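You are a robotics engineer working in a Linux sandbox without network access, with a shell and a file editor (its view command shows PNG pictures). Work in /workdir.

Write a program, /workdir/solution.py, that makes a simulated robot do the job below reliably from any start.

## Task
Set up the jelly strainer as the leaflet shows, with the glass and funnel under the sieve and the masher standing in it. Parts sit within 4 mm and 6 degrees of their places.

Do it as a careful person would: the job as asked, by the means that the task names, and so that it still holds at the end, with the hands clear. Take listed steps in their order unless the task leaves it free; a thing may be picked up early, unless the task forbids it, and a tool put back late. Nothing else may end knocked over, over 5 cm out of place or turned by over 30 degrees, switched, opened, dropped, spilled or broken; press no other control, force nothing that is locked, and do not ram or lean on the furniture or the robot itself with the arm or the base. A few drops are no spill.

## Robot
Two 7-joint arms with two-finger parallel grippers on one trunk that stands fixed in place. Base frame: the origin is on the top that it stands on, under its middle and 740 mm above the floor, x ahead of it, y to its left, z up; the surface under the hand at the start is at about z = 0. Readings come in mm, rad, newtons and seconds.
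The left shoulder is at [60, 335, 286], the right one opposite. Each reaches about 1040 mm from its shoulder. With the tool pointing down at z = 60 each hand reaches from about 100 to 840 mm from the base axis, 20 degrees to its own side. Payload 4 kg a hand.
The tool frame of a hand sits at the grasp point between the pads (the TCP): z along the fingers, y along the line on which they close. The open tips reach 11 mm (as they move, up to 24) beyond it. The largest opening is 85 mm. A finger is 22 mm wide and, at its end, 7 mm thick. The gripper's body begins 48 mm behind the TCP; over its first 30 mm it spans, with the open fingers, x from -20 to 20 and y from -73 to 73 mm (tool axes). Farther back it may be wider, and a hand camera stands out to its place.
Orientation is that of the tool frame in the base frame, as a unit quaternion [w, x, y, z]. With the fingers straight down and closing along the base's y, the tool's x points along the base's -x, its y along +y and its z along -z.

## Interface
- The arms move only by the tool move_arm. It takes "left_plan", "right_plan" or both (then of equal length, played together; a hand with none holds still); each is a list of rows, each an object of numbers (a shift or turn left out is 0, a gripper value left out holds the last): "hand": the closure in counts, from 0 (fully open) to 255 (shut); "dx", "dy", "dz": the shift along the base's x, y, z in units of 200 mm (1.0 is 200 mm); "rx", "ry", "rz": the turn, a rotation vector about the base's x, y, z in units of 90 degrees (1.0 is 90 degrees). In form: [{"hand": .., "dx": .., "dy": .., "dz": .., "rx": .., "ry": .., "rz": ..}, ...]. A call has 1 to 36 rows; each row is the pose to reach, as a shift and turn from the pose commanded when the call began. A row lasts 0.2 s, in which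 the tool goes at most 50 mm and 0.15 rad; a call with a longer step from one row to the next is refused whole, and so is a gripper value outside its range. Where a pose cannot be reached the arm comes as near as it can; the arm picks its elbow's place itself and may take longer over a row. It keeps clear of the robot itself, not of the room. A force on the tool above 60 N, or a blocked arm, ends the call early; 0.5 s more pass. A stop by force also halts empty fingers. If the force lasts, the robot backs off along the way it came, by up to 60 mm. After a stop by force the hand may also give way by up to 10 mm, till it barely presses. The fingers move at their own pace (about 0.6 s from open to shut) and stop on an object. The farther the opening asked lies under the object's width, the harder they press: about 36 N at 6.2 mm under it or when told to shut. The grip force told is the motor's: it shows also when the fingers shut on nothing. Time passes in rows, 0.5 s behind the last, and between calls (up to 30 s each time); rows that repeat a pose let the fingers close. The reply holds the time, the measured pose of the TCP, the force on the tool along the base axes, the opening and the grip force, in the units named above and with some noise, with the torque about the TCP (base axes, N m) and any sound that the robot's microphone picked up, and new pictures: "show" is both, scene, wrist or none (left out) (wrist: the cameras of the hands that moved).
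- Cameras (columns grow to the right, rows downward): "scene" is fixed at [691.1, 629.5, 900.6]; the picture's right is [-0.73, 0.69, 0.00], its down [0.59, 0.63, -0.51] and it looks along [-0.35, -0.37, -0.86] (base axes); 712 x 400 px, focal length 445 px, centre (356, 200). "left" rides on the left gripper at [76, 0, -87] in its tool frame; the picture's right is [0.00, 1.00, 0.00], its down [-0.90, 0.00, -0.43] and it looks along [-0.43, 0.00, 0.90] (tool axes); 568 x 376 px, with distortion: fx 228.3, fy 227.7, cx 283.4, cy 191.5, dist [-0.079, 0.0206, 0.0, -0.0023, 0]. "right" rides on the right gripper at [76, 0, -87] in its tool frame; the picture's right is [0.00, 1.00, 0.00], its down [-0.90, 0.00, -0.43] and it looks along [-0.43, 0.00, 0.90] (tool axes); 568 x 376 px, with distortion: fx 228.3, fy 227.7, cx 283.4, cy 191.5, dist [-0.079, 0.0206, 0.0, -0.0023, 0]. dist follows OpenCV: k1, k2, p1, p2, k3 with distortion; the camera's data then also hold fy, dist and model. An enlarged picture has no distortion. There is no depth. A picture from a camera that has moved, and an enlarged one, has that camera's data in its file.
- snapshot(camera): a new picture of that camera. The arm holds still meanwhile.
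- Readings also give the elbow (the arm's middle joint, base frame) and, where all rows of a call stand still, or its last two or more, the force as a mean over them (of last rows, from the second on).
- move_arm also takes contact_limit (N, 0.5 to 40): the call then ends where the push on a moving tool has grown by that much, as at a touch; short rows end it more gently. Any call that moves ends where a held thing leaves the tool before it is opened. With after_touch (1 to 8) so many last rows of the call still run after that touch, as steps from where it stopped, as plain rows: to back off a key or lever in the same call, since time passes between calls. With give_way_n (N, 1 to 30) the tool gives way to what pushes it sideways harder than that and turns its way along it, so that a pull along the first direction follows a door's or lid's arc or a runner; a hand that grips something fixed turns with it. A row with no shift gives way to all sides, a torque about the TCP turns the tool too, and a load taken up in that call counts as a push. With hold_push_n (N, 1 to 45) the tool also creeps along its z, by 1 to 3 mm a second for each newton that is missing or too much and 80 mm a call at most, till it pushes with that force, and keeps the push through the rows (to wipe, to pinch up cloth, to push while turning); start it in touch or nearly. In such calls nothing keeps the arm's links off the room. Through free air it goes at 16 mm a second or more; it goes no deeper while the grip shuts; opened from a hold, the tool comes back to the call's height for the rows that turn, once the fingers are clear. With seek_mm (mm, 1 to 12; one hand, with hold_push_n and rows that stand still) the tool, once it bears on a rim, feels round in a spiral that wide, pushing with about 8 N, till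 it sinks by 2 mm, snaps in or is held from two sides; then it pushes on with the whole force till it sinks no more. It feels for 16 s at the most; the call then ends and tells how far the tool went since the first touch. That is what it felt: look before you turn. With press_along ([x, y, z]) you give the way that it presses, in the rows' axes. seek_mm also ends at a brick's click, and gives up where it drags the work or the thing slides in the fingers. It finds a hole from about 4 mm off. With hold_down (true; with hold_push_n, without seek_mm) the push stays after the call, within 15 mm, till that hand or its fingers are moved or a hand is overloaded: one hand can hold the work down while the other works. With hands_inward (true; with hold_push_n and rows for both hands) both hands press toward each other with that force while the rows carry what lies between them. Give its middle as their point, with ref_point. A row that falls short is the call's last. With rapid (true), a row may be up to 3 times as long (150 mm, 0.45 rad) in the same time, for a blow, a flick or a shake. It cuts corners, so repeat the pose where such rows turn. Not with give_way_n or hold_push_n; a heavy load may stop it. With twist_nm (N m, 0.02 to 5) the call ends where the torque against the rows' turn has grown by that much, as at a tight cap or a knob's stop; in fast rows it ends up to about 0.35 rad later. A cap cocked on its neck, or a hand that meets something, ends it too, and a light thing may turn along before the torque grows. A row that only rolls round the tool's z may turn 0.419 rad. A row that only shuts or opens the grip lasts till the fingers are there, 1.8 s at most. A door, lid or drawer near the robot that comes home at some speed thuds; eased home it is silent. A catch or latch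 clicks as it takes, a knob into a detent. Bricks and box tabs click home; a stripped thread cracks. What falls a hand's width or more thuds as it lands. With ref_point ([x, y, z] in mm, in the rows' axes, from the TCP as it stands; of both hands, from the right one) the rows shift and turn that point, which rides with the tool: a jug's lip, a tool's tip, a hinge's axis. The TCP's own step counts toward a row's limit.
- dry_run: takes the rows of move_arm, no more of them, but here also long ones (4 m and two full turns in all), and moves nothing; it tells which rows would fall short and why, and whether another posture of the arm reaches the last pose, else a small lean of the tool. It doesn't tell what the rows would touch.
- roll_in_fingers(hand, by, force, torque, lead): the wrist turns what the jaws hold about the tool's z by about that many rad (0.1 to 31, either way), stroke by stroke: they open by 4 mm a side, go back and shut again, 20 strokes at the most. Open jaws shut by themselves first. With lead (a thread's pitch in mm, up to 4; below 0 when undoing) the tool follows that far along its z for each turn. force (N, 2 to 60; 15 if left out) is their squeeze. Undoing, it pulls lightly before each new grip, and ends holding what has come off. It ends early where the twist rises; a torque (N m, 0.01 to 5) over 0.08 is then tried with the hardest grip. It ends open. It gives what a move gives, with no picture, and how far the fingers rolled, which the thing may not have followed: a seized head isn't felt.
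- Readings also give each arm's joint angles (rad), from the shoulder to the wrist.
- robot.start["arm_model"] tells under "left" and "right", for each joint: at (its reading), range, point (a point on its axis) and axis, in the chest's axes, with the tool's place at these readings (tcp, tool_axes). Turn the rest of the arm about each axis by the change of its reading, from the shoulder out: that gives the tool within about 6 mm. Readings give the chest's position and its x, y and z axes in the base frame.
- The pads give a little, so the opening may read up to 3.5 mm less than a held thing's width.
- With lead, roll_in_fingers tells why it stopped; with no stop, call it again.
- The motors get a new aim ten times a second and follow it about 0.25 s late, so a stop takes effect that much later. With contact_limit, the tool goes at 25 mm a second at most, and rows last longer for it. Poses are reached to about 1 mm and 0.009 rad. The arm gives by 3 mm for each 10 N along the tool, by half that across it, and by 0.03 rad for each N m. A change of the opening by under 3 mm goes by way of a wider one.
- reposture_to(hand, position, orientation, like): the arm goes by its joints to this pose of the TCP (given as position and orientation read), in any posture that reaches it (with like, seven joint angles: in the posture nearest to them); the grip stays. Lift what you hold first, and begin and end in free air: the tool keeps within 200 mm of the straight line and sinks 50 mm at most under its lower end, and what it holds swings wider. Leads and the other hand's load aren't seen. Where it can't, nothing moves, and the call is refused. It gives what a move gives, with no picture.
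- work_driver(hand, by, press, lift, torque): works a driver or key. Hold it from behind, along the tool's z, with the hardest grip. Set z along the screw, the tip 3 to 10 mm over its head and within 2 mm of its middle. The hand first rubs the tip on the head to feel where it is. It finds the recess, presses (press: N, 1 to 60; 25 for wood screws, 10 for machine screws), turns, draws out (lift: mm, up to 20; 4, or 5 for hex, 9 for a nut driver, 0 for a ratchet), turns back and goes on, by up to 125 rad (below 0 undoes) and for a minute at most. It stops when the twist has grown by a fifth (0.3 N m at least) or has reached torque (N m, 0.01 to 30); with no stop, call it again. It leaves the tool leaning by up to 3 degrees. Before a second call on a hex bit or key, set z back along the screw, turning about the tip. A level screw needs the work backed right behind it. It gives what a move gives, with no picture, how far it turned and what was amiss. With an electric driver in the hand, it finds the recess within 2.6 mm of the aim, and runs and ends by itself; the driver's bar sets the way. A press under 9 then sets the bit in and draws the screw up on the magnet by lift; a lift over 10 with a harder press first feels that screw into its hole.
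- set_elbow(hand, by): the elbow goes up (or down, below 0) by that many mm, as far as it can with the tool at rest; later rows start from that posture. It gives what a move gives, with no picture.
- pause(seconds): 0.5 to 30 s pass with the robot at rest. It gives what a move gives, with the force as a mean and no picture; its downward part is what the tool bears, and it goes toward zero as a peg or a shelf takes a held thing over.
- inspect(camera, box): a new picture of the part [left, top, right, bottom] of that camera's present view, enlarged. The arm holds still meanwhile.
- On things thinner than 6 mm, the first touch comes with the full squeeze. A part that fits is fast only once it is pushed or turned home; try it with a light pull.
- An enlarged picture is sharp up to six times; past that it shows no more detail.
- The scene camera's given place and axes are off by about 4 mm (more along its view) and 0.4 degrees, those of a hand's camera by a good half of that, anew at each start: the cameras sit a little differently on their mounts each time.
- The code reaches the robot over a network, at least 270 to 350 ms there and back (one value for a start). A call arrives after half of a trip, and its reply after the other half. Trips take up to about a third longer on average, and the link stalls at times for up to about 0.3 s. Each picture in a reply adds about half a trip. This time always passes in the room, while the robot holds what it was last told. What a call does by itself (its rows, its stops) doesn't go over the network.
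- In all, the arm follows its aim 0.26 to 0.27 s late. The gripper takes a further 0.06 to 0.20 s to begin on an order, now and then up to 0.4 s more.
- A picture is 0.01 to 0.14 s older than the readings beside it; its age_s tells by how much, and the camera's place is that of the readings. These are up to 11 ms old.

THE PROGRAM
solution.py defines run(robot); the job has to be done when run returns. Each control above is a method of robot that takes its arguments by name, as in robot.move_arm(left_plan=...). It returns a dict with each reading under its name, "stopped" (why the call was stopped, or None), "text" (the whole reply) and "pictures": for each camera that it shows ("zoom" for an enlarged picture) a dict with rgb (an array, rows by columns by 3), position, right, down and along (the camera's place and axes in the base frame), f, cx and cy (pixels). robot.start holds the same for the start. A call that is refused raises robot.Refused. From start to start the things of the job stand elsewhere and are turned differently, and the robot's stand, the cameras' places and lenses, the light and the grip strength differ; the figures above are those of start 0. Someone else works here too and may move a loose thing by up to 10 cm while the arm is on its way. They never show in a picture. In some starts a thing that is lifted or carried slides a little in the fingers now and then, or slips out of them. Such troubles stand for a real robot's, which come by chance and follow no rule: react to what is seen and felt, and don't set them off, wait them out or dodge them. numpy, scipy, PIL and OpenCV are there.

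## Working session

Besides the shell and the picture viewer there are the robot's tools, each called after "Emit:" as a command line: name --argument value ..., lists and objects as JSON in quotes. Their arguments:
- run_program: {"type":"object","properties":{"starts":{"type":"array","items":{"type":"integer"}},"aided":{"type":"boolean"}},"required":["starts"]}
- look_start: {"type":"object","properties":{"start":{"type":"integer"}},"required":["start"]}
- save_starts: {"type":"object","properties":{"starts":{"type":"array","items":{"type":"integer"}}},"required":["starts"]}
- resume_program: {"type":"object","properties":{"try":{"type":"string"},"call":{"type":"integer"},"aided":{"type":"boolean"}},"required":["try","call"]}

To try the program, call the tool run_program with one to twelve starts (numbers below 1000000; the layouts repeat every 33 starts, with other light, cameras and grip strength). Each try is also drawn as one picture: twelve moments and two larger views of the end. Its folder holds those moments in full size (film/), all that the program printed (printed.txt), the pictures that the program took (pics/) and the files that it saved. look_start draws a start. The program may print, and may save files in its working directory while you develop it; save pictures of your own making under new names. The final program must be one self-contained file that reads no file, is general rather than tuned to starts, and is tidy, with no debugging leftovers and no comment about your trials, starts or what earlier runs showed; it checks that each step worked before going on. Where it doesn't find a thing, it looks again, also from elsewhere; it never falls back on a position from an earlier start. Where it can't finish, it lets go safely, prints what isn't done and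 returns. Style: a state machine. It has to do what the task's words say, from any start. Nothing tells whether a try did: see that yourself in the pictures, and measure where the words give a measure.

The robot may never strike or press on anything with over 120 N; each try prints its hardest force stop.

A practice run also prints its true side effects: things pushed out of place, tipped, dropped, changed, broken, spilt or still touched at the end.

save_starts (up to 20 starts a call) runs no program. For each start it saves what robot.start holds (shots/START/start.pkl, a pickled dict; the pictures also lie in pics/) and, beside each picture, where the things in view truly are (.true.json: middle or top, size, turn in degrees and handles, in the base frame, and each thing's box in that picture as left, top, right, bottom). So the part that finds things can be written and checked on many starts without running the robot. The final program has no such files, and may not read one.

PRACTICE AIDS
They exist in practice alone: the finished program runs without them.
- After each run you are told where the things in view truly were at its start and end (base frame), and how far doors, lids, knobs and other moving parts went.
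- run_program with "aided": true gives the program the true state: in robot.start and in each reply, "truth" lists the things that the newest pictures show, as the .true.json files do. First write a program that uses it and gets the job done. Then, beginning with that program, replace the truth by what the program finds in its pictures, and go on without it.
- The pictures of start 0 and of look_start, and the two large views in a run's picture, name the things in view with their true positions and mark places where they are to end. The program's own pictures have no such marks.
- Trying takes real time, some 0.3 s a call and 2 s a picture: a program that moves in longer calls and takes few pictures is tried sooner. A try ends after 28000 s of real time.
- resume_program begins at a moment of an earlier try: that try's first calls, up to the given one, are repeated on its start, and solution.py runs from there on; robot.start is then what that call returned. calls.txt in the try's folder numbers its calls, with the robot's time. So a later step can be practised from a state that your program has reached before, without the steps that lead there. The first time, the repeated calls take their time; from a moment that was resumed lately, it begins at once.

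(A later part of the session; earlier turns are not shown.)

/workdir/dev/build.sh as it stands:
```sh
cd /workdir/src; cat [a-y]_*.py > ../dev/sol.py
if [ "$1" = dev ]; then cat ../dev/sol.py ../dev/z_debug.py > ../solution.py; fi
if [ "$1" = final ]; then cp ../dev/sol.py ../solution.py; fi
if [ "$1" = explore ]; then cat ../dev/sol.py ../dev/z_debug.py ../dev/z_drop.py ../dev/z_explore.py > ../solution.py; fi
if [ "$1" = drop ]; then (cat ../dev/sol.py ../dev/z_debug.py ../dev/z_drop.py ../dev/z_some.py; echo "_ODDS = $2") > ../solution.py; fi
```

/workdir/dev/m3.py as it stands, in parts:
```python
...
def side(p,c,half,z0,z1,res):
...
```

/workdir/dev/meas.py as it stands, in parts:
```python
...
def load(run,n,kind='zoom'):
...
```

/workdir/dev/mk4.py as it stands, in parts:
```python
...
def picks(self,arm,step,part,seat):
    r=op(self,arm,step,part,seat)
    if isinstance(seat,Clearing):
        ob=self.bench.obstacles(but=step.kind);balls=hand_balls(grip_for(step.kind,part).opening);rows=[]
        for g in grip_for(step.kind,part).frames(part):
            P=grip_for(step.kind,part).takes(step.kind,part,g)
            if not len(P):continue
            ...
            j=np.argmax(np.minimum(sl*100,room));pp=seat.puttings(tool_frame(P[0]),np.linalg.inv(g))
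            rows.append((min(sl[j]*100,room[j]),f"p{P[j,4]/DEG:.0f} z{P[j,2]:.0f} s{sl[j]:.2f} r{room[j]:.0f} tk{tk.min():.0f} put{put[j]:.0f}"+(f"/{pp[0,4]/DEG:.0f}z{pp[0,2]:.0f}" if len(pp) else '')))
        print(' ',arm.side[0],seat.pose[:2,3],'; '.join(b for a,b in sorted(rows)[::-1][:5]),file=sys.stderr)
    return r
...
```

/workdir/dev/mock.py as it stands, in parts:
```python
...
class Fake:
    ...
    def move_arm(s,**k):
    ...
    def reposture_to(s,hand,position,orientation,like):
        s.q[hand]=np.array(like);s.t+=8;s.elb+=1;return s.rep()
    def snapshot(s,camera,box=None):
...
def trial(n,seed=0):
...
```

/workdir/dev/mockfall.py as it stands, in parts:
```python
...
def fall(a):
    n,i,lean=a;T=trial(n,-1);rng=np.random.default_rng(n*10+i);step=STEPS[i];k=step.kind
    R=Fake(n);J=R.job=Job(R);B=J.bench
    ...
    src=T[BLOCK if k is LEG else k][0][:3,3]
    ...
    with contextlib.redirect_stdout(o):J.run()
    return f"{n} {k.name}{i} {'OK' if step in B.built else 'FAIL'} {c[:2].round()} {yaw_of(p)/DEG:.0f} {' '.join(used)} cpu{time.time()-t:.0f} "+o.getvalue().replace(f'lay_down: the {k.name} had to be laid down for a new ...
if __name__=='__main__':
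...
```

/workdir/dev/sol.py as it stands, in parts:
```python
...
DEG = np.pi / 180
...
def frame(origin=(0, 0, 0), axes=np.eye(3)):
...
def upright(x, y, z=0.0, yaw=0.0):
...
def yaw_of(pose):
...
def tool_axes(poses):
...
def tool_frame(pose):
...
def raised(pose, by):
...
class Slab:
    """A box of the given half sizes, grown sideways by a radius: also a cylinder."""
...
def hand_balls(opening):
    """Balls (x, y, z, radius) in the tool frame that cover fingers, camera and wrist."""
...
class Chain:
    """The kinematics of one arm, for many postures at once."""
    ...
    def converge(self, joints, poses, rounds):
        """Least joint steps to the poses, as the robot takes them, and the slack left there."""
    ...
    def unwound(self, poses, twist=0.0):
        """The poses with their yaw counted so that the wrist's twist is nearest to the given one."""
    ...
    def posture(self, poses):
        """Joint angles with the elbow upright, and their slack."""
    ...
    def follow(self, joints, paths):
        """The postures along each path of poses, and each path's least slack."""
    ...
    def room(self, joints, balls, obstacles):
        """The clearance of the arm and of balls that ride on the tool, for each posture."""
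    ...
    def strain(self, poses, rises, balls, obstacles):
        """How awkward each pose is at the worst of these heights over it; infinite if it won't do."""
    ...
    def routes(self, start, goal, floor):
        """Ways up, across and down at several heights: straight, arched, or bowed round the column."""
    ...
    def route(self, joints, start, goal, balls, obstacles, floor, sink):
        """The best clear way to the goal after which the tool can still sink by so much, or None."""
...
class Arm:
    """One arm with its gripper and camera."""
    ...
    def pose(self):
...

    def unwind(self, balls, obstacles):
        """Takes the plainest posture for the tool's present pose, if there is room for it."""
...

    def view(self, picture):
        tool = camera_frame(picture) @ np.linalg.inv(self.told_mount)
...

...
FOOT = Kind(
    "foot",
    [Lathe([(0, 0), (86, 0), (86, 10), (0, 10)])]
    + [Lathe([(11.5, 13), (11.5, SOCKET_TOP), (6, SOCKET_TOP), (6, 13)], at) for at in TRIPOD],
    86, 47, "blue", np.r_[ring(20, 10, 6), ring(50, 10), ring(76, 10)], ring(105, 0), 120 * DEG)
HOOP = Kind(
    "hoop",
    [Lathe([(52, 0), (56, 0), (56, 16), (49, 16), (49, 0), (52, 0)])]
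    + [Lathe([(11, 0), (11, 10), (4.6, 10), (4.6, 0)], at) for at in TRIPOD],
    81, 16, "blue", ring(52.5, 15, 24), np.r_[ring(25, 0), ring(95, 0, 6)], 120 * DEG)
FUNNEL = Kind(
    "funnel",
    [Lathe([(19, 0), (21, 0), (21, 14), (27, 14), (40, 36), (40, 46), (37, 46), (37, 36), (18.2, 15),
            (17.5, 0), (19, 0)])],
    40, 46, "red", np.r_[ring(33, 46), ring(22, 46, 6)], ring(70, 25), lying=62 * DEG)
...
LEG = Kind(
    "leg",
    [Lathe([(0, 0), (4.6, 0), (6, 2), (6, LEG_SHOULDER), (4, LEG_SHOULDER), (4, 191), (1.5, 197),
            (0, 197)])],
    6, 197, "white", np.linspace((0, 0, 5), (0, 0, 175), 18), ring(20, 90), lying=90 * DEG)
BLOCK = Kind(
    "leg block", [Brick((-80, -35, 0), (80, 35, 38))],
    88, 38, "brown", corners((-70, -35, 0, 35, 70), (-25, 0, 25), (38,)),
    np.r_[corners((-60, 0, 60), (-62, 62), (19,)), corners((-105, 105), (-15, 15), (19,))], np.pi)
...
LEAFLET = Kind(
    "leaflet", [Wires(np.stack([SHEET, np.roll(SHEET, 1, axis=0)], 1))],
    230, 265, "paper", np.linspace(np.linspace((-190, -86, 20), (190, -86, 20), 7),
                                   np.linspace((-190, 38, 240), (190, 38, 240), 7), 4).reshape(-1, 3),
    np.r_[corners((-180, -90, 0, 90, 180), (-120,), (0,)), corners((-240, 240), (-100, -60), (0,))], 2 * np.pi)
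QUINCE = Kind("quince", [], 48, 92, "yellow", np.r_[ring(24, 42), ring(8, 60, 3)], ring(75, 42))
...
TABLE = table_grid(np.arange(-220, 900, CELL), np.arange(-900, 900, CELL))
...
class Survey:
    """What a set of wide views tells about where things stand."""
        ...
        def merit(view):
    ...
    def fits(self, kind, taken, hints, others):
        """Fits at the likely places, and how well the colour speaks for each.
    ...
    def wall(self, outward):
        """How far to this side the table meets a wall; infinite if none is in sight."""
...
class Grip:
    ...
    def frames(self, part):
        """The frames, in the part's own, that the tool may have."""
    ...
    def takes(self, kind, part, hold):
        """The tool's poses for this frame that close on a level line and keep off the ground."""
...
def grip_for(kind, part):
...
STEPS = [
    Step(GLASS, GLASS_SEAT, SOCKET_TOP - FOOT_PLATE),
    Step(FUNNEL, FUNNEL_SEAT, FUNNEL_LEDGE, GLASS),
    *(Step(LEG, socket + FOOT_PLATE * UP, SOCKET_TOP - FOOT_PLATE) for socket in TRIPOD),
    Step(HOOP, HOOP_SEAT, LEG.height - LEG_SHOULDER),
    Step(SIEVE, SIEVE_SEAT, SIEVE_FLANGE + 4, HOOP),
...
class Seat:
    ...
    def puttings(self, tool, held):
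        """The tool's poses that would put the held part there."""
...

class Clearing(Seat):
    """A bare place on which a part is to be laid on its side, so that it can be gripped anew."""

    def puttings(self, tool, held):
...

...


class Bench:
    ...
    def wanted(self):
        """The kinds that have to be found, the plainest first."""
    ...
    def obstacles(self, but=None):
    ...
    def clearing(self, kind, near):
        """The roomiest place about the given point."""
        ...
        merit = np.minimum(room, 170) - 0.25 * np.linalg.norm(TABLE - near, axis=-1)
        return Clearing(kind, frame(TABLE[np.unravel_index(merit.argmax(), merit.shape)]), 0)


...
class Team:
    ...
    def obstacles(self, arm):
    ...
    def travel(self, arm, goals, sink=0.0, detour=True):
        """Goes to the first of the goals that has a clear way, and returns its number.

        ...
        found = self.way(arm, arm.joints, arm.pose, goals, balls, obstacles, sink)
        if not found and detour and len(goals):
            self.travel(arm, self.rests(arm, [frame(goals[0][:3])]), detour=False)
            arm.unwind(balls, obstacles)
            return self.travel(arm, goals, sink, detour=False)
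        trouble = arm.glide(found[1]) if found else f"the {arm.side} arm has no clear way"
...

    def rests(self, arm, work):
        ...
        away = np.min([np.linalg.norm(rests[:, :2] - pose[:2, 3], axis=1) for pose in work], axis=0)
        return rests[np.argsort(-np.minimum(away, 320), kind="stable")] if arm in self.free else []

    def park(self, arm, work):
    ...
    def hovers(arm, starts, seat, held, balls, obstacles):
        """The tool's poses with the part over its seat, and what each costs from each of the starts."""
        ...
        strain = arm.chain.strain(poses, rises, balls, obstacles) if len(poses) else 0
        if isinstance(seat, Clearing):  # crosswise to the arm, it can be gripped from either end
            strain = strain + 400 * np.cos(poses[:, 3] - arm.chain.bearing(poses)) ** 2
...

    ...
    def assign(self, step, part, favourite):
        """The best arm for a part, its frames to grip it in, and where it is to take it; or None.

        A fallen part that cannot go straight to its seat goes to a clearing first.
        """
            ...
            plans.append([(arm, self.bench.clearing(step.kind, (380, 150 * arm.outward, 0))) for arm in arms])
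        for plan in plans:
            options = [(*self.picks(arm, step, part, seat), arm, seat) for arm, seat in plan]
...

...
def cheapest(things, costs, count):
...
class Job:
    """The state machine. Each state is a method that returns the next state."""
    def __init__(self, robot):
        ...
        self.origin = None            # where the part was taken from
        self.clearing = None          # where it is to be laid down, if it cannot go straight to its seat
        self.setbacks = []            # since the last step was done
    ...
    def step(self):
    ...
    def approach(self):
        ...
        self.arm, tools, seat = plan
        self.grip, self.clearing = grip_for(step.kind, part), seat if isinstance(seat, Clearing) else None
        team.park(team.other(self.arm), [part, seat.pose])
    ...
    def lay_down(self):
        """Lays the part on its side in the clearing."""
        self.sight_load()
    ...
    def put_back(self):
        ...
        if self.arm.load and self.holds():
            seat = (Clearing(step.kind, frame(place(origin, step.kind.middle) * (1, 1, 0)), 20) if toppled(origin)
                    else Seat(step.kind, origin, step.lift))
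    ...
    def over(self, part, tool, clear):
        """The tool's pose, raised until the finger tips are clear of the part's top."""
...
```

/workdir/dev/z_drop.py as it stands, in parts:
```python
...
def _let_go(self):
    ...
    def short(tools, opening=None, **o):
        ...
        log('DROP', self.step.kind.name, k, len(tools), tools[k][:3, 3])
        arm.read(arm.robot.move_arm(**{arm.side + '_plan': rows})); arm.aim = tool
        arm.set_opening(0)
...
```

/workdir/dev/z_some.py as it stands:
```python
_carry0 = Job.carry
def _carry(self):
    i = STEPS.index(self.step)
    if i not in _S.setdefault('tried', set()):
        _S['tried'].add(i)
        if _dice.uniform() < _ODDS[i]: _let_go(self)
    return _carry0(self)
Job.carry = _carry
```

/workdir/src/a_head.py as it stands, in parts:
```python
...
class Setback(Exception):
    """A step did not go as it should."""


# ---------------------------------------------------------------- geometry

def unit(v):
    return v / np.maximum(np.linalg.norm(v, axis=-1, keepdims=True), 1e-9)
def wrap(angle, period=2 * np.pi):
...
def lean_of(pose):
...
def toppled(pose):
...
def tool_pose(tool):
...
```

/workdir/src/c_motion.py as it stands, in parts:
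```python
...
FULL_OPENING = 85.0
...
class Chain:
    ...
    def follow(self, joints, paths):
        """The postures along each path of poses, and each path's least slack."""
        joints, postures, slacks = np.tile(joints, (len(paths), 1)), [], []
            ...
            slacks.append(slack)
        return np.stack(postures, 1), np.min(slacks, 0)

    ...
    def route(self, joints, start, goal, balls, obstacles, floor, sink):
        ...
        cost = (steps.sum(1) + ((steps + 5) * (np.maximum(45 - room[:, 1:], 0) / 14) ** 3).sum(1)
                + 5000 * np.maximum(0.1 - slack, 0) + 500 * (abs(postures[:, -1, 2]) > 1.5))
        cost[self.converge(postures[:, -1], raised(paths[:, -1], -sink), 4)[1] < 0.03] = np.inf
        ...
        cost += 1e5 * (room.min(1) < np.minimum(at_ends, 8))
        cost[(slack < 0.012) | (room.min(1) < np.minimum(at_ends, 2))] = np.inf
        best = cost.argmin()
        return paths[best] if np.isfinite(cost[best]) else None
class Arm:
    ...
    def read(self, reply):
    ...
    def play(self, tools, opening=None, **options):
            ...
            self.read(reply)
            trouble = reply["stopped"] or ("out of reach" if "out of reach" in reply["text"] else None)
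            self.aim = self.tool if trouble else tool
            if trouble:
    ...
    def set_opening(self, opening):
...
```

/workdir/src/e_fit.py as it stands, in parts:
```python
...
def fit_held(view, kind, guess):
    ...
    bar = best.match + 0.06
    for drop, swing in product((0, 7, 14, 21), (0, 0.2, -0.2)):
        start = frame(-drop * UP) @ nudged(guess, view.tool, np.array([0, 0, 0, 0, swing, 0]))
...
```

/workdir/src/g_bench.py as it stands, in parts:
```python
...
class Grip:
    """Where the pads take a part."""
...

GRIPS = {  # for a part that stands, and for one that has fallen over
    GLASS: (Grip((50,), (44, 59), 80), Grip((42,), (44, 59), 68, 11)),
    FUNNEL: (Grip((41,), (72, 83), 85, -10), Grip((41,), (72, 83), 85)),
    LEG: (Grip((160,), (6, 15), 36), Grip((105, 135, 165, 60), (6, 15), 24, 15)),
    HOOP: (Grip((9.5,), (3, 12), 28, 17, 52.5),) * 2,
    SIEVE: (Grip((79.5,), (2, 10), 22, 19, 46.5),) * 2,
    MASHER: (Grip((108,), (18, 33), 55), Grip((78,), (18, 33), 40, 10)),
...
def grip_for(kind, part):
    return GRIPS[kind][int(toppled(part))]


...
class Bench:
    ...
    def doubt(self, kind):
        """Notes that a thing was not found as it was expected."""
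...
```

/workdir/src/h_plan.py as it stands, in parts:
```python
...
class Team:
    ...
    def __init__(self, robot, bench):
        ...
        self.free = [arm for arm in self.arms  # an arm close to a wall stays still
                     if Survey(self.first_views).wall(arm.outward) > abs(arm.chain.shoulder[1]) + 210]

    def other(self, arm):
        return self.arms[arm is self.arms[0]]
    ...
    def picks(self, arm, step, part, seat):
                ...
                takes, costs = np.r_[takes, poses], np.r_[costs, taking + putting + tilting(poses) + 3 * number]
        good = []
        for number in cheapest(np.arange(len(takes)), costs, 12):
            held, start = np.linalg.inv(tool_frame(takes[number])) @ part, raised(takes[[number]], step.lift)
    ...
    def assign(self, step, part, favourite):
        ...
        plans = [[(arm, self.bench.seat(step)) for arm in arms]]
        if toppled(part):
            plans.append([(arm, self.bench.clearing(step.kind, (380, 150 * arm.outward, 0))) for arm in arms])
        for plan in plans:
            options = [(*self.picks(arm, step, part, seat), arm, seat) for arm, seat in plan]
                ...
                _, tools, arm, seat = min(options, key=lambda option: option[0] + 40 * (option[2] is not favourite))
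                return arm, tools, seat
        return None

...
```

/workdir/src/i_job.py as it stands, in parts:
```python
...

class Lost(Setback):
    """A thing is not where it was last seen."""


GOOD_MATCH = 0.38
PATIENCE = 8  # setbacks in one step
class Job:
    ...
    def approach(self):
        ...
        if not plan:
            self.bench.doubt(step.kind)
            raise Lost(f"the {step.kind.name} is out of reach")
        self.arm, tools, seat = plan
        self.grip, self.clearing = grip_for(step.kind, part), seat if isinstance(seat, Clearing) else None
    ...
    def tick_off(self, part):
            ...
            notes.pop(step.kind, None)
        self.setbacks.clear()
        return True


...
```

```bash
cd /workdir/dev; cat tools.py | head -40; cat > mk6.py <<'E'
from mock import *
import pickle
def setup(n,i,poses,run=None,fit=None):
    T=trial(n,-1);step=STEPS[i];k=step.kind
    R=Fake(n);J=R.job=Job(R);B=J.bench
    B.built={s:s.seat for s in STEPS[:i]};B.stocked=B.stocked[:max(0,min(3,4-i))] if i>=2 else B.stocked;B.poses={a:b[0] for a,b in T.items() if a in B.wanted()+[BLOCK,LEAFLET]}
    B.poses.update(poses);B.upset[k]=[];B.bare=Survey.bare
    B.quinces=[Slab(p,92,radius=48) for p in T.get(QUINCE,[])]
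    if run: B.poses[k]=pickle.load(open(f'/workdir/runs/{run:03d}_start{n}/fits.pkl','rb'))['fits'][fit]['pose']
    for arm in J.team.free:arm.calibrated=True;J.team.park(arm,[B.poses[k]])
    return J
if __name__=='__main__':
    J=setup(17,5,{FOOT:upright(395.5,271.5,0,-46*DEG)},18,44);B=J.bench;part=B.poses[HOOP]
    arm,tools,seat=J.team.assign(J.step,part,J.arm);J.grip=grip_for(HOOP,part)
    for t in tools:
        g=J.over(part,t,30);q,s=arm.chain.posture(g[None]);ob=J.team.obstacles(arm)
        print(arm.side,g,s,[arm.chain.room(q,hand_balls(o),ob) for o in(85,28)],[arm.chain.route(arm.joints,arm.pose,g,hand_balls(o),ob,140,40) is not None for o in(85,28)])
E
OMP_NUM_THREADS=1 python mk6.py
```

```text
from common import *
from sol import *
import glob,time
np.set_printoptions(precision=2,suppress=True,linewidth=170)
def pic(run,n,kind='zoom'):
    d=glob.glob(f'/workdir/runs/{run:03d}_*')[0] if isinstance(run,int) else run
    p=json.load(open(f'{d}/pics/{n:03d}_{kind}.json'))
    p['rgb']=np.array(Image.open(f'{d}/pics/{n:03d}_{kind}.png'))[...,:3]
    return p
def toolof(d,h):
    w,x,y,z=d[h+'_orientation'];return frame(d[h+'_position'],Rotation.from_quat([x,y,z,w]).as_matrix())
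def startviews(s):
    d=start(s);return [View(d['pictures'][h],camera_frame(d['pictures'][h]),toolof(d,h),85) for h in('left','right')]
NAMES={'strainer foot':FOOT,'sieve hoop':HOOP,'jam funnel':FUNNEL,'jelly glass':GLASS,'cone sieve':SIEVE,'wooden masher':MASHER,'leg block':BLOCK,'strainer leg':LEG,'windfall quince':QUINCE,'leaflet':LEAFLET}
def truepose(t):
    k=NAMES.get(t['name']);c=np.array(t['centre']);y=t['yaw']*DEG
    if k is HOOP: c=c-12.3*heading(y+np.pi/2)
    if k in(HOOP,FOOT): y+=np.pi/2
    return upright(c[0],c[1],max(0,t['foot_top_z'][0]),y)
def overlay(v,items,sc=1,im=None):
    im=cv2.resize(v.picture['rgb'],None,fx=sc,fy=sc,interpolation=cv2.INTER_CUBIC) if im is None else im
    for pieces,pose,col in items:
        for u in v.project(visible_outline(v,pieces,pose,())[0]): cv2.circle(im,tuple(int(round((a+.5)*sc-.5)) for a in u),1 if sc>1.2 else 0,col,-1)
    return im
def rundir(run,s=None): return sorted(glob.glob(f'/workdir/runs/{run:03d}_start{"*" if s is None else s}'))[0]
def data(run,s=None): return pickle.load(open(rundir(run,s)+'/fits.pkl','rb'))
def deser(ps):
    import sol
    out=[]
    for n,d in ps:
        o=object.__new__(getattr(sol,n));o.__dict__.update(d);out.append(o)
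    return out
def fitpic(f,sc=1,guess=False):
    v=View(*f['view']);im=cv2.resize(v.picture['rgb'],None,fx=sc,fy=sc,interpolation=cv2.INTER_CUBIC)
    for pose,col in ([(f['guess'],(255,0,255))] if guess else [])+[(f['pose'],(0,255,0))]:
        for u in v.project(visible_outline(v,deser(f['pieces']),pose,[(deser(p),w) for p,w in f['others']])[0]): cv2.circle(im,tuple(int(round((a+.5)*sc-.5)) for a in u),1,col,-1)
    return im
def layout(s):
    T={}
    for q in sorted(int(x.split('/')[-1]) for x in glob.glob('/workdir/shots/*')):
left [279.26 205.32  88.4    2.56  -0.11  -0.1 ] [0.2] [array([-6.37]), array([5.07])] [False, True]
left [281.99 203.4   88.4    2.58  -0.32  -0.11] [0.25] [array([-8.]), array([8.37])] [False, True]
```

```bash
cd /workdir/dev; grep -m3 -A1 "stock" ../runs/018_start18/log.txt | tail -2 | cut -c1-250; grep "stock" ../runs/018_start18/log.txt | sed -n 4p | cut -c1-250; cat > mk7.py <<'E'
from mk6 import *
def explain(J,arm,seat):
    self=J.team;step=J.step;part=J.bench.poses[step.kind];G=grip_for(step.kind,part)
    ob=self.bench.obstacles(but=step.kind);balls=hand_balls(G.opening);rows=[]
    for g in G.frames(part):
        P=G.takes(step.kind,part,g)
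        if not len(P):continue
        q,sl=arm.chain.posture(P);room=arm.chain.room(q,balls,ob);hv=self.hovers(arm,P,seat,np.linalg.inv(g),balls,ob);put=hv[1].min(1,initial=np.inf);tk=arm.chain.strain(P,[0,70,130],balls,ob)
        j=np.argmax(np.minimum(sl*100,room));pp=seat.puttings(tool_frame(P[0]),np.linalg.inv(g))
        rows.append((min(sl[j]*100,room[j]),f"p{P[j,4]/DEG:.0f} z{P[j,2]:.0f} s{sl[j]:.2f} r{room[j]:.0f} tk{tk.min():.0f} put{put[j]:.0f}"+(f"/{pp[0,4]/DEG:.0f}z{pp[0,2]:.0f}" if len(pp) else '')))
    print(' ',arm.side[0],seat.pose[:2,3],'; '.join(b for a,b in sorted(rows)[::-1][:12]))
if __name__=='__main__':
    J=setup(18,1,{},18,26);B=J.bench
    for arm in J.team.free: explain(J,arm,B.clearing(FUNNEL,(380,150*arm.outward,0)))
E
OMP_NUM_THREADS=1 python mk7.py
```

```text
[108 257]   stock {'foot': (379, 287, -45), 'hoop': (165, 165, -21), 'funnel': (443, 130, 0), 'leg block': (616, 264, 63), 'sieve': (386, -116, 0), 'masher': (329, 113, 0), 'leaflet': (706, 15, -133), 'glass': (257, -3, -151)} 3 inf 640.0
[108 257]   wide gla[223,-22,27]l87:0.74 gla[578,-133,38]l91:0.34 gla[372,284,23]l77:0.46 gla[549,619,38]l91:0.21 gla[223,-22,27]l87:0.74 gla[571,-121,32]l89:0.31 gla[291,-612,28]l94:0.21
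[170 416]   stock {'foot': (379, 287, -45), 'hoop': (165, 165, -21), 'leg block': (620, 266, 64), 'sieve': (386, -115, 0), 'masher': (323, 95, 0), 'leaflet': (706, 15, -133), 'funnel': (346, 163, -97)} 3 inf 640.0
  l [475. 100.] p49 z21 s0.11 r2 tkinf putinf/-58z40; p-46 z22 s0.34 r-11 tkinf put657/58z40; p56 z22 s-0.02 r-12 tkinf put496/-46z40; p-51 z19 s0.34 r-38 tkinf put467/46z40
  r [ 365. -340.] p49 z21 s0.00 r-1 tkinf putinf/-58z40; p-46 z22 s0.06 r-11 tkinf put661/58z40; p56 z22 s0.18 r-12 tkinf put521/-46z40; p-51 z19 s0.33 r-38 tkinf put414/46z40
```

```bash
cd /workdir && python - <<'E'
import re
def sub(f,a,b,n=1):
    s=open(f).read();assert s.count(a)>=1,(f,a);open(f,'w').write(s.replace(a,b) if n==0 else s.replace(a,b,n))
c='src/c_motion.py'
sub(c,'''        """The postures along each path of poses, and each path's least slack."""''','''        """The postures along each path of poses, and their slack."""''')
sub(c,"return np.stack(postures, 1), np.min(slacks, 0)","return np.stack(postures, 1), np.stack(slacks, 1)")
sub(c,"5000 * np.maximum(0.1 - slack, 0) +","5000 * np.maximum(0.1 - slack.min(1), 0) +")
sub(c,"        cost[(slack < 0.012) | (room.min(1) < np.minimum(at_ends, 2))] = np.inf\n",
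"""        cost[room.min(1) < np.minimum(at_ends, 2)] = np.inf
        cost[slack.min(1) < np.clip(slack[:, 0] - 0.002, -0.1, 0.012)] = np.inf
""")
sub(c,'''            trouble = reply["stopped"] or ("out of reach" if "out of reach" in reply["text"] else None)
''','''            short = "out of reach" in reply["text"] or np.linalg.norm((tool - self.tool)[:3, 3]) > 25
            trouble = reply["stopped"] or (f"the {self.side} hand fell short" if short else None)
''')
a='src/a_head.py'
sub(a,'''    """A step did not go as it should."""
''','''    """A step did not go as it should."""


class Lost(Setback):
    """A thing is not where it was last seen."""
''')
j='src/i_job.py'
sub(j,'''class Lost(Setback):
    """A thing is not where it was last seen."""


''','')
g='src/g_bench.py'
sub(g,"GRIPS = {  # for a part that stands, and for one that has fallen over","GRIPS = {  # for a part that stands; then, if they differ, for one on its side and one upside down")
sub(g,"Grip((41,), (72, 83), 85)),","Grip((41,), (72, 83), 85), Grip((7,), (35, 55), 68, 11)),")
sub(g,"HOOP: (Grip((9.5,), (3, 12), 28, 17, 52.5),) * 2,","HOOP: (Grip((9.5,), (3, 12), 28, 17, 52.5),),")
sub(g,"SIEVE: (Grip((79.5,), (2, 10), 22, 19, 46.5),) * 2,","SIEVE: (Grip((79.5,), (2, 10), 22, 19, 46.5),),")
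sub(g,"    return GRIPS[kind][int(toppled(part))]\n","    return GRIPS[kind][:1 + int(toppled(part)) + int(lean_of(part) > 150 * DEG)][-1]\n")
h='src/h_plan.py'
sub(h,'''                     if Survey(self.first_views).wall(arm.outward) > abs(arm.chain.shoulder[1]) + 210]
''','''                     if Survey(self.first_views).wall(arm.outward) > abs(arm.chain.shoulder[1]) + 210]
        self.tried = defaultdict(list)         # for each arm, the grips planned in the present step
''')
sub(h,'''        good = []
''','''        for pose in self.tried[arm]:
            costs += 500 * (np.linalg.norm(np.c_[(takes - pose)[:, :3], 60 * wrap(takes - pose)[:, 3:]], axis=1) < 25)
        good = []
''')
sub(h,'''                return arm, tools, seat
''','''                self.tried[arm] += [tool_pose(tool) for tool in tools]
                return arm, tools, seat
''')
sub(j,'''            self.bench.doubt(step.kind)
            raise Lost(f"the {step.kind.name} is out of reach")
''','''            if step.kind not in self.bench.upset:
                self.bench.doubt(step.kind)
            raise Lost(f"the {step.kind.name} is out of reach")
''')
sub(j,'''        if toppled(part):
            self.arm.set_opening(self.grip.opening)
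''','''        cramped = self.arm.chain.strain(np.array(goals), [-8], hand_balls(FULL_OPENING), team.obstacles(self.arm))
        if toppled(part) or np.isinf(cramped[0]):
            self.arm.set_opening(self.grip.opening)
''')
sub(j,'''        self.setbacks.clear()
''','''        self.setbacks.clear()
        self.team.tried.clear()
''')
sub('src/e_fit.py',"product((0, 7, 14, 21), (0, 0.2, -0.2))","product((0, 7, 14, 21, 28), (0, 0.2, -0.2))")
sub('dev/z_drop.py',"arm.read(arm.robot.move_arm(**{arm.side + '_plan': rows})); arm.aim = tool","r = arm.robot.move_arm(**{arm.side + '_plan': rows}); arm.read(r); arm.aim = arm.tool if r['stopped'] else tool")
E
grep -n "def wrap" -A2 src/a_head.py; sh dev/build.sh; cd dev; (OMP_NUM_THREADS=1 timeout 575 python mock.py 0 2>&1 | cut -c1-150)
```

```text
40:def wrap(angle, period=2 * np.pi):
41-    return (angle + period / 2) % period - period / 2
42-
0/0 l-12 l l l l r r l t334 e5 cpu22 sl0.13 
1/0 l r12 l l l l r r t346 e8 cpu25 sl0.15 
2/0 r r-12 l l-12 l l r r t355 e11 cpu22 sl0.03 
3/0 r-12 r-12 r r12 r12 r r r t276 e3 cpu13 sl0.08 
4/0 r r r l l l t382 e4 cpu54 sl0.09 approach: the left arm has no clear way; approach: the left arm has no clear way; approach: the left arm has no c
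5/0 l-12 l12 l l l r12 l l t354 e8 cpu20 sl0.10 
6/0 l-12 l l l-12 l r l l t348 e8 cpu26 sl0.09 
7/0 l r l l l l l l t346 e7 cpu23 sl0.07 
8/0 r r-12 l l l l r r t339 e8 cpu24 sl0.04 
9/0 l l-34 l l l l r r t350 e10 cpu23 sl0.10 
10/0 r-12 l-24 l12 l l l l l t336 e8 cpu24 sl0.08 
11/0 r12 l-34 l l-12 l l l l t344 e8 cpu27 sl0.10 
12/0 r l-34 l l l l r l t335 e8 cpu24 sl0.13 
13/0 r r r r l l r12 r t342 e7 cpu28 sl0.11 
14/0 l-12 l12 l l l l l l t332 e6 cpu22 sl0.09 
15/0 r l-24 l l l l r l t355 e11 cpu22 sl0.09 
16/0 r-12 l l l l l r r t354 e9 cpu26 sl0.08 
17/0 l l l l l r l l t336 e8 cpu20 sl0.12 
18/0 l l l l l r l l t351 e9 cpu22 sl0.13 
19/0 r r-12 l l l l r r t328 e6 cpu27 sl0.06 
20/0 l-24 l-24 l l-12 l-12 l l l t330 e9 cpu20 sl0.07 
21/0 l r l l l-12 l r r t339 e6 cpu27 sl0.07 
22/0 r l l l l12 r l l t348 e7 cpu19 sl0.08 
23/0 r r-12 r l l l r12 r t337 e6 cpu25 sl0.06 
24/0 r r-12 r l l l r r t345 e9 cpu24 sl0.14 
25/0 l l l l l l l l-24 t330 e6 cpu19 sl0.13 
26/0 r r l l l l r r t334 e7 cpu24 sl0.08 
27/0 r r l l l l l12 r t357 e12 cpu27 sl0.08 
28/0 l12 l l l l r r l t342 e8 cpu23 sl0.07 
29/0 r r l l l l r r t326 e4 cpu27 sl0.06 
30/0 r r l l l l r r t336 e7 cpu29 sl0.08 
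31/0 l12 l l l l r12 l l t353 e9 cpu19 sl0.11 
32/0 r r l l l l l12 r t320 e4 cpu23 sl0.05 
36/0 r-12 r-24 r r12 r-12 r r r t278 e3 cpu15 sl0.07 
69/0 r-12 r-12 r r12 r12 r r r t276 e2 cpu14 sl0.12 
135/0 r-12 r-12 r r12 r12 r r r t278 e3 cpu13 sl0.09 
```

```bash
cd /workdir/dev; cat mk3.py; cat > mk8.py <<'E'
from mock import *
orig=Chain.route;last=[]
def route(self,joints,start,goal,balls,obstacles,floor,sink):
    r=orig(self,joints,start,goal,balls,obstacles,floor,sink)
    if r is None and sys._getframe(2).f_code.co_name=='travel':
        st=self.unwound(start,self.sense*joints[6]);paths=np.array(list(self.routes(st,self.unwound(goal),floor)));P,sl=self.follow(joints,paths);room=self.room(P,balls,obstacles)
        sk=self.converge(P[:,-1],raised(paths[:,-1],-sink),4)[1];m=np.minimum(np.minimum(sl.min(1)*300,room.min(1)),sk*150);b=m.argmax();i=sl[b].argmin();k=room[b].argmin()
        print('noway',np.sign(self.shoulder[1]),'from',st,joints,'to',paths[0,-1],f'| sl{sl[b,i]:.2f}@{i}',P[b,i],f'room{room[b,k]:.0f}@{k} sink{sk[b]:.2f}','ideal',*self.posture(goal[None]),file=sys.stderr)
    return r
Chain.route=route;sol.PATIENCE=int(sys.argv[3]) if sys.argv[3:] else 1
print(trial(int(sys.argv[2]),int(sys.argv[1]))[:100])
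E
OMP_NUM_THREADS=1 python mk8.py 0 4 2>&1 | sed 's/  */ /g' | head -14
```

```text
from mock import *
orig=Team.travel
def travel(self,arm,goals):
    try: return orig(self,arm,goals)
    except Setback:
        balls,obstacles=arm.balls(),self.obstacles(arm);c=arm.chain
        print('FAIL',arm.pose,arm.joints,len(goals),arm.load and arm.load.name,file=sys.stderr)
        for goal in goals[:1]:
            st=c.unwound(arm.pose,c.sense*arm.joints[6]);paths=np.array(list(c.routes(st,c.unwound(goal),balls[:,2].max()+CARRY_HEIGHT)));P,sl=c.follow(arm.joints,paths);room=c.room(P,balls,obstacles)
            print(goal,file=sys.stderr)
            for i in np.argsort(-np.minimum(sl*300,room.min(1)))[:3]:
                j=room[i].argmin();w=np.argmin([c.room(P[i,j][None],balls,[o])[0] for o in obstacles])
                print('  ',i,sl[i].round(2),room[i,[0,-1]],room[i].min().round(),j,w,len(obstacles),paths[i,j],file=sys.stderr)
        raise
Team.travel=travel
for n in sys.argv[2:]: print(trial(int(n),int(sys.argv[1]))[:100])
noway 1.0 from [340.47 -59.14 248.83 2.2 0. 0. ] [ 1.13 0.46 0.29 1.47 -0.13 1.23 0.12] to [290.17 329.99 400. 3.14 0. 0. ] | sl0.03@14 [ 0.76 0.41 0.44 0.75 -0.19 2.01 0.12] room-1@28 sink0.19 ideal [[-0. -0.2 0. 1.74 0. 1.61 0. ]] [0.2]
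noway 1.0 from [340.47 -59.14 248.83 2.2 0. 0. ] [ 1.13 0.46 0.29 1.47 -0.13 1.23 0.12] to [259.35 214.99 400. 2.62 0. 0. ] | sl0.04@14 [ 0.94 0.41 0.37 0.75 -0.16 2.01 0.1 ] room-13@28 sink0.19 ideal [[ 0.52 -0.2 0. 1.74 0. 1.61 0. ]] [0.2]
noway 1.0 from [340.47 -59.14 248.83 2.2 0. 0. ] [ 1.13 0.46 0.29 1.47 -0.13 1.23 0.12] to [259.35 214.99 400. 2.62 0. 0. ] | sl0.04@14 [ 0.94 0.41 0.37 0.75 -0.16 2.01 0.1 ] room-13@28 sink0.19 ideal [[ 0.52 -0.2 0. 1.74 0. 1.61 0. ]] [0.2]
noway 1.0 from [340.47 -59.14 248.83 2.2 0. 0. ] [ 1.13 0.46 0.29 1.47 -0.13 1.23 0.12] to [290.17 329.99 400. 3.14 0. 0. ] | sl0.03@14 [ 0.76 0.41 0.44 0.75 -0.19 2.01 0.12] room-1@28 sink0.19 ideal [[-0. -0.2 0. 1.74 0. 1.61 0. ]] [0.2]
4/0 r r r l l l t256 e2 cpu24 sl0.09 approach: the left arm has no clear way; Not in place: sieve, m
```

```bash
cd /workdir/dev; python - <<'E'
s=open('mk8.py').read()
s=s.replace("    return r\n","        w=np.argmin([self.room(P[b,k][None],balls,[o])[0] for o in obstacles]);print('   ',P[b,k],self.room(P[b,k][None],balls,[]),w,len(obstacles),'all',np.c_[sl.min(1)*100,room.min(1),room[:,-1]].round().astype(int)[:16].tolist(),file=sys.stderr)\n    return r\n")
open('mk8.py','w').write(s)
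E
OMP_NUM_THREADS=1 python mk8.py 0 4 2>&1 | sed 's/  */ /g' | sed -n '2p;4p'
```

```text
 [ 0.67 -0.25 0.48 1.75 0.12 1.62 -0.2 ] [172.28] 5 31 all [[17, -26, -26], [16, -12, -12], [16, -7, -7], [17, -17, -17], [17, -27, -27], [16, -11, -11], [16, -5, -5], [17, -19, -19], [17, -26, -26], [16, -12, -12], [16, -7, -7], [17, -17, -17], [17, -27, -27], [16, -11, -11], [16, -5, -5], [17, -19, -19]]
 [ 0.98 -0.23 0.34 1.74 0.07 1.61 -0.13] [173.49] 5 31 all [[18, -19, -19], [17, -16, -16], [17, -15, -15], [18, -18, -18], [18, -19, -19], [17, -16, -16], [17, -14, -14], [18, -18, -18], [18, -19, -19], [17, -16, -16], [17, -15, -15], [18, -18, -18], [18, -19, -19], [17, -16, -16], [17, -14, -14], [18, -18, -18]]
```

```bash
cd /workdir && cat > dev/ed.py <<'E'
def sub(f,a,b):
    import glob
    f=glob.glob(f'/workdir/src/{f}_*.py')[0] if len(f)==1 else f
    s=open(f).read();assert s.count(a)==1,(f,a,s.count(a));open(f,'w').write(s.replace(a,b))
def between(f,a,b,new):
    import glob
    f=glob.glob(f'/workdir/src/{f}_*.py')[0] if len(f)==1 else f
    s=open(f).read();i=s.index(a);j=s.index(b,i);open(f,'w').write(s[:i]+new+s[j:])
E
cd dev; python - <<'E'
from ed import *
between('c','    def unwind(','    def view(','''    def swing(self, goals, balls, obstacles):
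        """Goes by the joints into the plainest posture at the first goal for which there is room."""
        for goal, joints, slack in zip(goals, *self.chain.posture(goals)):
            if abs(joints - self.joints).max() < 0.3:
                return
            if slack > 0 and self.chain.room(np.linspace(self.joints, joints, 30), balls, obstacles).min() > 25:
                x, y, z, w = Rotation.from_matrix(tool_axes(goal)).as_quat().tolist()
                self.read(self.robot.reposture_to(hand=self.side, position=goal[:3].tolist(),
                                                  orientation=[w, x, y, z], like=joints.tolist()))
                self.aim = self.tool
                return

''')
sub('h','''            self.travel(arm, self.rests(arm, [frame(goals[0][:3])]), detour=False)
            arm.unwind(balls, obstacles)
''','''            rests = self.rests(arm, [frame(goals[0][:3])])
            self.travel(arm, [*rests, raised(arm.pose, 120), raised(arm.pose, 60)], detour=False)
            arm.swing(cheapest(rests, np.linalg.norm((rests - arm.pose)[:, :3], axis=1), 5), balls, obstacles)
''')
sub('h','''        return rests[np.argsort(-np.minimum(away, 320), kind="stable")] if arm in self.free else []''','''        return rests[np.argsort(-np.minimum(away, 320), kind="stable")] if arm in self.free else rests[:0]''')
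sub('h','''        if not found and detour and len(goals):
            rests = self.rests(arm, [frame(goals[0][:3])])
''','''        rests = self.rests(arm, [frame(goals[0][:3])]) if not found and detour and len(goals) else []
        if len(rests):
''')
E
sh build.sh; OMP_NUM_THREADS=1 python mock.py 0 4 13; (OMP_NUM_THREADS=1 timeout 540 python mock.py 1 2>&1 | cut -c1-190 | grep -v "sl0.[0-9][0-9] $")
```

```text
4/0 r r r l l l t356 e5 cpu60 sl0.09 approach: the left arm has no clear way; approach: the left arm has no clear way; approach: the left arm has no clear way; approach: the left arm has no clear way; approach: the left arm has no clear way; approach: the left arm ha
13/0 r r r r l l r12 r t342 e7 cpu28 sl0.11 
11/1 r12 l-34 l t329 e9 cpu15 sl0.08 approach: the leg is out of reach; approach: the leg is out of reach; approach: the leg is out of reach; approach: the leg is out of reach; approach: the
23/1 r r r l l l t375 e9 cpu49 sl0.11 approach: the left arm has no clear way; approach: the left arm has no clear way; approach: the left arm has no clear way; approach: the left arm has no
36/1 r-24 r-24 r r-12 r-12 r r r t291 e5 cpu24 sl0.07 carry: the right arm has no clear way; carry: the right arm has no clear way; carry: the right arm has no clear way; 
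```

```bash
cd /workdir/dev; cat > mk9.py <<'E'
from mock import *
o=Arm.swing
def swing(self,goals,balls,obstacles):
    print('swing',self.pose,self.joints,file=sys.stderr)
    for goal, joints, slack in zip(goals, *self.chain.posture(goals)):
        Q=np.linspace(self.joints, joints, 30);r=self.chain.room(Q, balls, obstacles);w=np.argmin([self.chain.room(Q[[r.argmin()]],balls,[ob])[0] for ob in obstacles])
        print('  ',joints,r[::4].round(),w,len(obstacles),file=sys.stderr)
    return o(self,goals,balls,obstacles)
Arm.swing=swing;sol.PATIENCE=1
print(trial(int(sys.argv[2]),int(sys.argv[1]))[:100])
E
OMP_NUM_THREADS=1 python mk9.py 0 4 2>&1 | sed 's/  */ /g' | head -8; OMP_NUM_THREADS=1 python mk8.py 0 4 2>&1 | sed 's/  */ /g' | grep noway | tail -3
```

```text
swing [340.47 -59.14 368.83 2.2 0. 0. ] [ 1.13 0.41 0.3 1.16 -0.12 1.59 0.09]
 [ 0.52 -0.2 0. 1.74 0. 1.61 0. ] [151. 153. 127. 102. 81. 61. 40. 24.] 5 31
 [-0. -0.2 0. 1.74 0. 1.61 0. ] [151. 149. 119. 94. 74. 61. 55. 60.] 5 31
4/0 r r r l l l t266 e3 cpu23 sl0.09 approach: the left arm has no clear way; Not in place: sieve, m
noway 1.0 from [340.47 -59.14 248.83 2.2 0. 0. ] [ 1.13 0.46 0.29 1.47 -0.13 1.23 0.12] to [290.17 329.99 400. 3.14 0. 0. ] | sl0.03@14 [ 0.76 0.41 0.44 0.75 -0.19 2.01 0.12] room-1@28 sink0.19 ideal [[-0. -0.2 0. 1.74 0. 1.61 0. ]] [0.2]
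noway 1.0 from [340.47 -59.14 368.83 2.2 0. 0. ] [-0. -0.2 0. 1.74 0. 1.61 0. ] to [290.17 329.99 400. 3.14 0. 0. ] | sl-1.00@0 [ 0.51 0.49 -0.78 1.13 0.33 1.64 -0.28] room61@16 sink0.20 ideal [[-0. -0.2 0. 1.74 0. 1.61 0. ]] [0.2]
noway 1.0 from [340.47 -59.14 368.83 2.2 0. 0. ] [-0. -0.2 0. 1.74 0. 1.61 0. ] to [259.35 214.99 400. 2.62 0. 0. ] | sl-1.00@0 [ 0.51 0.49 -0.78 1.13 0.33 1.64 -0.28] room61@20 sink0.18 ideal [[ 0.52 -0.2 0. 1.74 0. 1.61 0. ]] [0.2]
```

```bash
cd /workdir/dev; python - <<'E'
from ed import *
sub('mock.py',"s.q[hand]=np.array(like);","s.q[hand]=np.array(like);s.T[hand]=frame(position,Rotation.from_quat(np.roll(orientation,-1)).as_matrix());")
E
OMP_NUM_THREADS=1 python mock.py 0 4| cut -c1-150;  OMP_NUM_THREADS=1 python mock.py 1 23 36| cut -c1-150; cat > mk10.py <<'E'
from mk7 import *
sol.PATIENCE=1;oa=Job.approach
def ap(J):
    try:return oa(J)
    except Lost:
        with contextlib.redirect_stdout(sys.stderr):
            print({k.name:p[:2,3].round() for k,p in J.bench.poses.items()},yaw_of(J.bench.poses[LEAFLET])/DEG,[q.inverse[:2,3].round() for q in J.bench.quinces])
            for arm in J.team.free:explain(J,arm,J.bench.seat(J.step))
        raise
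Job.approach=ap
print(trial(int(sys.argv[2]),int(sys.argv[1]))[:100])
E
OMP_NUM_THREADS=1 python mk10.py 1 11
```

```text
4/0 r r r l l l r12 r t328 e3 cpu30 sl0.09 
23/1 r r r l l l r r t350 e9 cpu26 sl0.11 
36/1 r-24 r-24 r r-12 r-12 r r r t291 e5 cpu36 sl0.07 carry: the right arm has no clear way; carry: the right arm has no clear way; carry: the right a
11/1 r12 l-34 l t190 e8 cpu12 sl0.08 approach: the leg is out of reach; Not in place: leg, leg, hoop{'foot': array([173., 226.]), 'hoop': array([ 223., -153.]), 'leg block': array([358., 374.]), 'sieve': array([365., -34.]), 'masher': array([420., 244.]), 'leaflet': array([598., 204.]), 'leg': array([358., 374.])} -96.0 [array([-276., -553.])]
  l [130.85 282.16] p-12 z168 s0.21 r25 tk0 putinf/-12z173; p12 z168 s0.21 r25 tk0 putinf/12z173; p-34 z168 s0.21 r23 tk40 putinf/-34z173; p34 z168 s0.21 r23 tk40 putinf/34z173; p-24 z168 s0.20 r25 tk0 putinf/-24z173; p24 z168 s0.20 r25 tk0 putinf/24z173; p0 z168 s0.20 r26 tk0 putinf/0z173
  r [130.85 282.16] p24 z168 s0.31 r32 tk24 put147/24z173; p34 z168 s0.31 r30 tk0 put247/34z173; p-24 z168 s0.20 r19 tk131 put147/-24z173; p-34 z168 s0.24 r17 tk76 put253/-34z173; p12 z168 s0.02 r34 tkinf put60/12z173; p-12 z168 s0.01 r28 tkinf put62/-12z173; p0 z168 s-1.00 r44 tkinf put0/0z173
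```

```bash
cd /workdir/dev; OMP_NUM_THREADS=1 timeout 570 python mockfall.py "[(n,i,l) for n in (0,5,9,14,22,28) for i,l in ((1,180),(5,180),(6,0),(6,180),(7,0))]" 2>&1 | cut -c1-130
```

```text
0 funnel1 OK [604. 299.] 0 l56 >-46 l-33 >45 cpu16 
0 hoop5 OK [286. 163.] 0 l56 >-58 r-21 >45 cpu6 
0 sieve6 OK [ 141. -112.] 19 l-33 >34 cpu6 
0 sieve6 OK [ 141. -112.] 0 r56 >-46 l-33 >45 cpu12 
0 masher7 FAIL [302.  73.] 37 l5 >4 l-4 >-4 r-4 >-4 r-4 >-4 l-4 >-4 l-30 >-28 r23 >22 r-29 >-28 cpu45 Not in place: masher; 
5 funnel1 FAIL [363. 539.] 0 l56 cpu38 carry: the left arm has no clear way; OOR [-0.   -0.2   0.    1.72  0.   -4.67  0.  ] [289
5 hoop5 OK [192. 207.] 0 r56 >-58 r-32 >34 cpu21 carry: the right arm has no clear way; 
5 sieve6 OK [238.   2.] -19 r-33 >34 cpu7 
5 sieve6 OK [238.   2.] 0 r56 >-46 l-33 >45 cpu15 
5 masher7 FAIL [378. 113.] 135 l5 >4 l-4 >-4 r4 >4 r-4 >-4 l-4 >-4 l-30 >-28 l39 >40 r-5 >-4 cpu46 Not in place: masher; 
9 funnel1 OK [225. 358.] 0 l-45 >58 l-43 >34 cpu10 
9 hoop5 FAIL [ 165. -276.] 0  cpu24 approach: the hoop is out of reach; approach: the hoop is out of reach; approach: the hoop
9 sieve6 OK [ 303. -252.] 144 l-33 >34 cpu28 carry: the left arm has no clear way; carry: the left arm has no clear way; carry: th
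9 sieve6 OK [ 303. -252.] 0 r56 >-46 r-44 >34 cpu9 
9 masher7 FAIL [329.  10.] 72 r12 >12 r-5 >-4 l4 >4 l-4 >-4 r-4 >-4 r-30 >-28 r39 >40 r-40 >-40 cpu39 Not in place: masher; 
14 funnel1 OK [470. 292.] 0 l-45 >58 l21 >-56 cpu7 
14 hoop5 FAIL [121. 125.] 0  cpu17 approach: the hoop is out of reach; approach: the hoop is out of reach; approach: the hoop
14 sieve6 OK [163. -48.] 29 l-33 >34 cpu5 
14 sieve6 OK [163. -48.] 0 r56 >-46 r-33 >45 cpu13 
14 masher7 FAIL [407. 144.] 33 l-5 >-4 l-4 >-4 r-4 >-4 l-4 >-4 l-4 >-4 r4 >4 r-4 >-4 l-30 >-28 cpu43 Not in place: masher; 
22 funnel1 OK [419. 400.] 0 l56 >-46 l-33 >45 cpu10 
22 hoop5 FAIL [196. 104.] 0  cpu18 approach: the hoop is out of reach; approach: the hoop is out of reach; approach: the hoop
22 sieve6 OK [451.  21.] -115 l-33 >34 cpu5 
22 sieve6 OK [451.  21.] 0 l56 >-46 r-22 >56 cpu11 
22 masher7 FAIL [393.  97.] -18 l-5 >-4 r-4 >-4 r-4 >-4 l-4 >-4 l-4 >-4 r4 >4 l4 >4 l-30 >-28 cpu37 Not in place: masher; 
28 funnel1 OK [512. 320.] 0 l-45 >58 l-43 >34 cpu8 
28 hoop5 FAIL [200.  68.] 0  cpu18 approach: the hoop is out of reach; approach: the hoop is out of reach; approach: the hoop
28 sieve6 OK [307. -96.] 65 l22 >-45 cpu5 
28 sieve6 OK [307. -96.] 0 r56 >-46 r-44 >34 cpu13 
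28 masher7 FAIL [403. 301.] 32 r12 >12 r-5 >-4 l-21 >-22 r-5 >-4 r-30 >-28 l-28 >-28 r11 >12 r-5 >-4 cpu44 Not in place: masher; 
```

```bash
cd /workdir/dev; python - <<'E'
from ed import *
between('h','''        A fallen part that cannot go straight''','''        for plan in plans:''','''        A fallen part that cannot go straight to its seat is first stood up, or else turned, in a clearing.
        """
        arms = [arm for arm in self.free if arm.calibrated]
        plans = [[(arm, self.bench.seat(step)) for arm in arms]]
        if toppled(part):
            spots = [self.bench.clearing(step.kind, (380, 150 * arm.outward, 0)) for arm in arms]
            plans += [[(arm, stance(step.kind, spot, 0)) for arm, spot in zip(arms, spots)]
                      for stance in (Seat, Bed)[step.kind in (LEG, FUNNEL):]]
''')
sub('h',"isinstance(seat, Clearing):","isinstance(seat, Bed):")
sub('g',"class Clearing(Seat):","class Bed(Seat):")
sub('g',"return Clearing(kind, frame(TABLE[np.unravel_index(merit.argmax(), merit.shape)]), 0)","return frame(TABLE[np.unravel_index(merit.argmax(), merit.shape)])")
sub('i',"seat if isinstance(seat, Clearing) else None","None if seat.depth else seat")
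sub('i',"seat = (Clearing(step.kind","seat = (Bed(step.kind")
sub('i','"""Lays the part on its side in the clearing."""','"""Puts the part down in the clearing."""')
sub('i',"had to be laid down for a new grip","had to be put down for a new grip")
sub('i',"where it is to be laid down, if","where it is to be put down, if")
sub('mockfall.py',"had to be laid down","had to be put down")
sub('h',"(Seat, Bed)[step.kind in (LEG, FUNNEL):]","((Bed,) if step.kind is LEG else (Seat, Bed))")
E
sed -i 's/Clearing/Bed/' mk4.py; sh build.sh;  OMP_NUM_THREADS=1 timeout 570 python mockfall.py "[(n,i,l) for n in (0,5,9,14,22,28) for i,l in ((7,0),(0,0))]" 2>&1 | cut -c1-130; sh build.sh drop "[0,0.3,0,0,0,0.3,0.7,1]"
```

```text
0 masher7 OK [302.  73.] 37 l5 >4 l-4 >-4 r-4 >-4 r38 >-56 l0 >0 cpu28 
0 glass0 FAIL [405.  54.] -67  cpu28 approach: the glass is out of reach; approach: the glass is out of reach; approach: the gl
5 masher7 OK [378. 113.] 135 l5 >4 l-38 >56 l0 >0 cpu14 
5 glass0 OK [613. 442.] -171 l45 >-45 cpu4 
9 masher7 OK [329.  10.] 72 r12 >12 r-5 >-4 l4 >4 l-38 >56 l-0 >-0 cpu27 
9 glass0 OK [489.  35.] 48 l34 >-56 cpu3 
14 masher7 OK [407. 144.] 33 l50 >-45 l0 >-0 cpu9 
14 glass0 OK [479. 437.] -136 l34 >-56 cpu7 
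22 masher7 OK [393.  97.] -18 l-39 >56 l0 >0 cpu7 
22 glass0 OK [330. 100.] -25 l-45 >45 cpu4 
28 masher7 OK [403. 301.] 32 l-39 >56 l12 >12 cpu8 
28 glass0 OK [266. 419.] 8 l-34 >56 cpu3 
```

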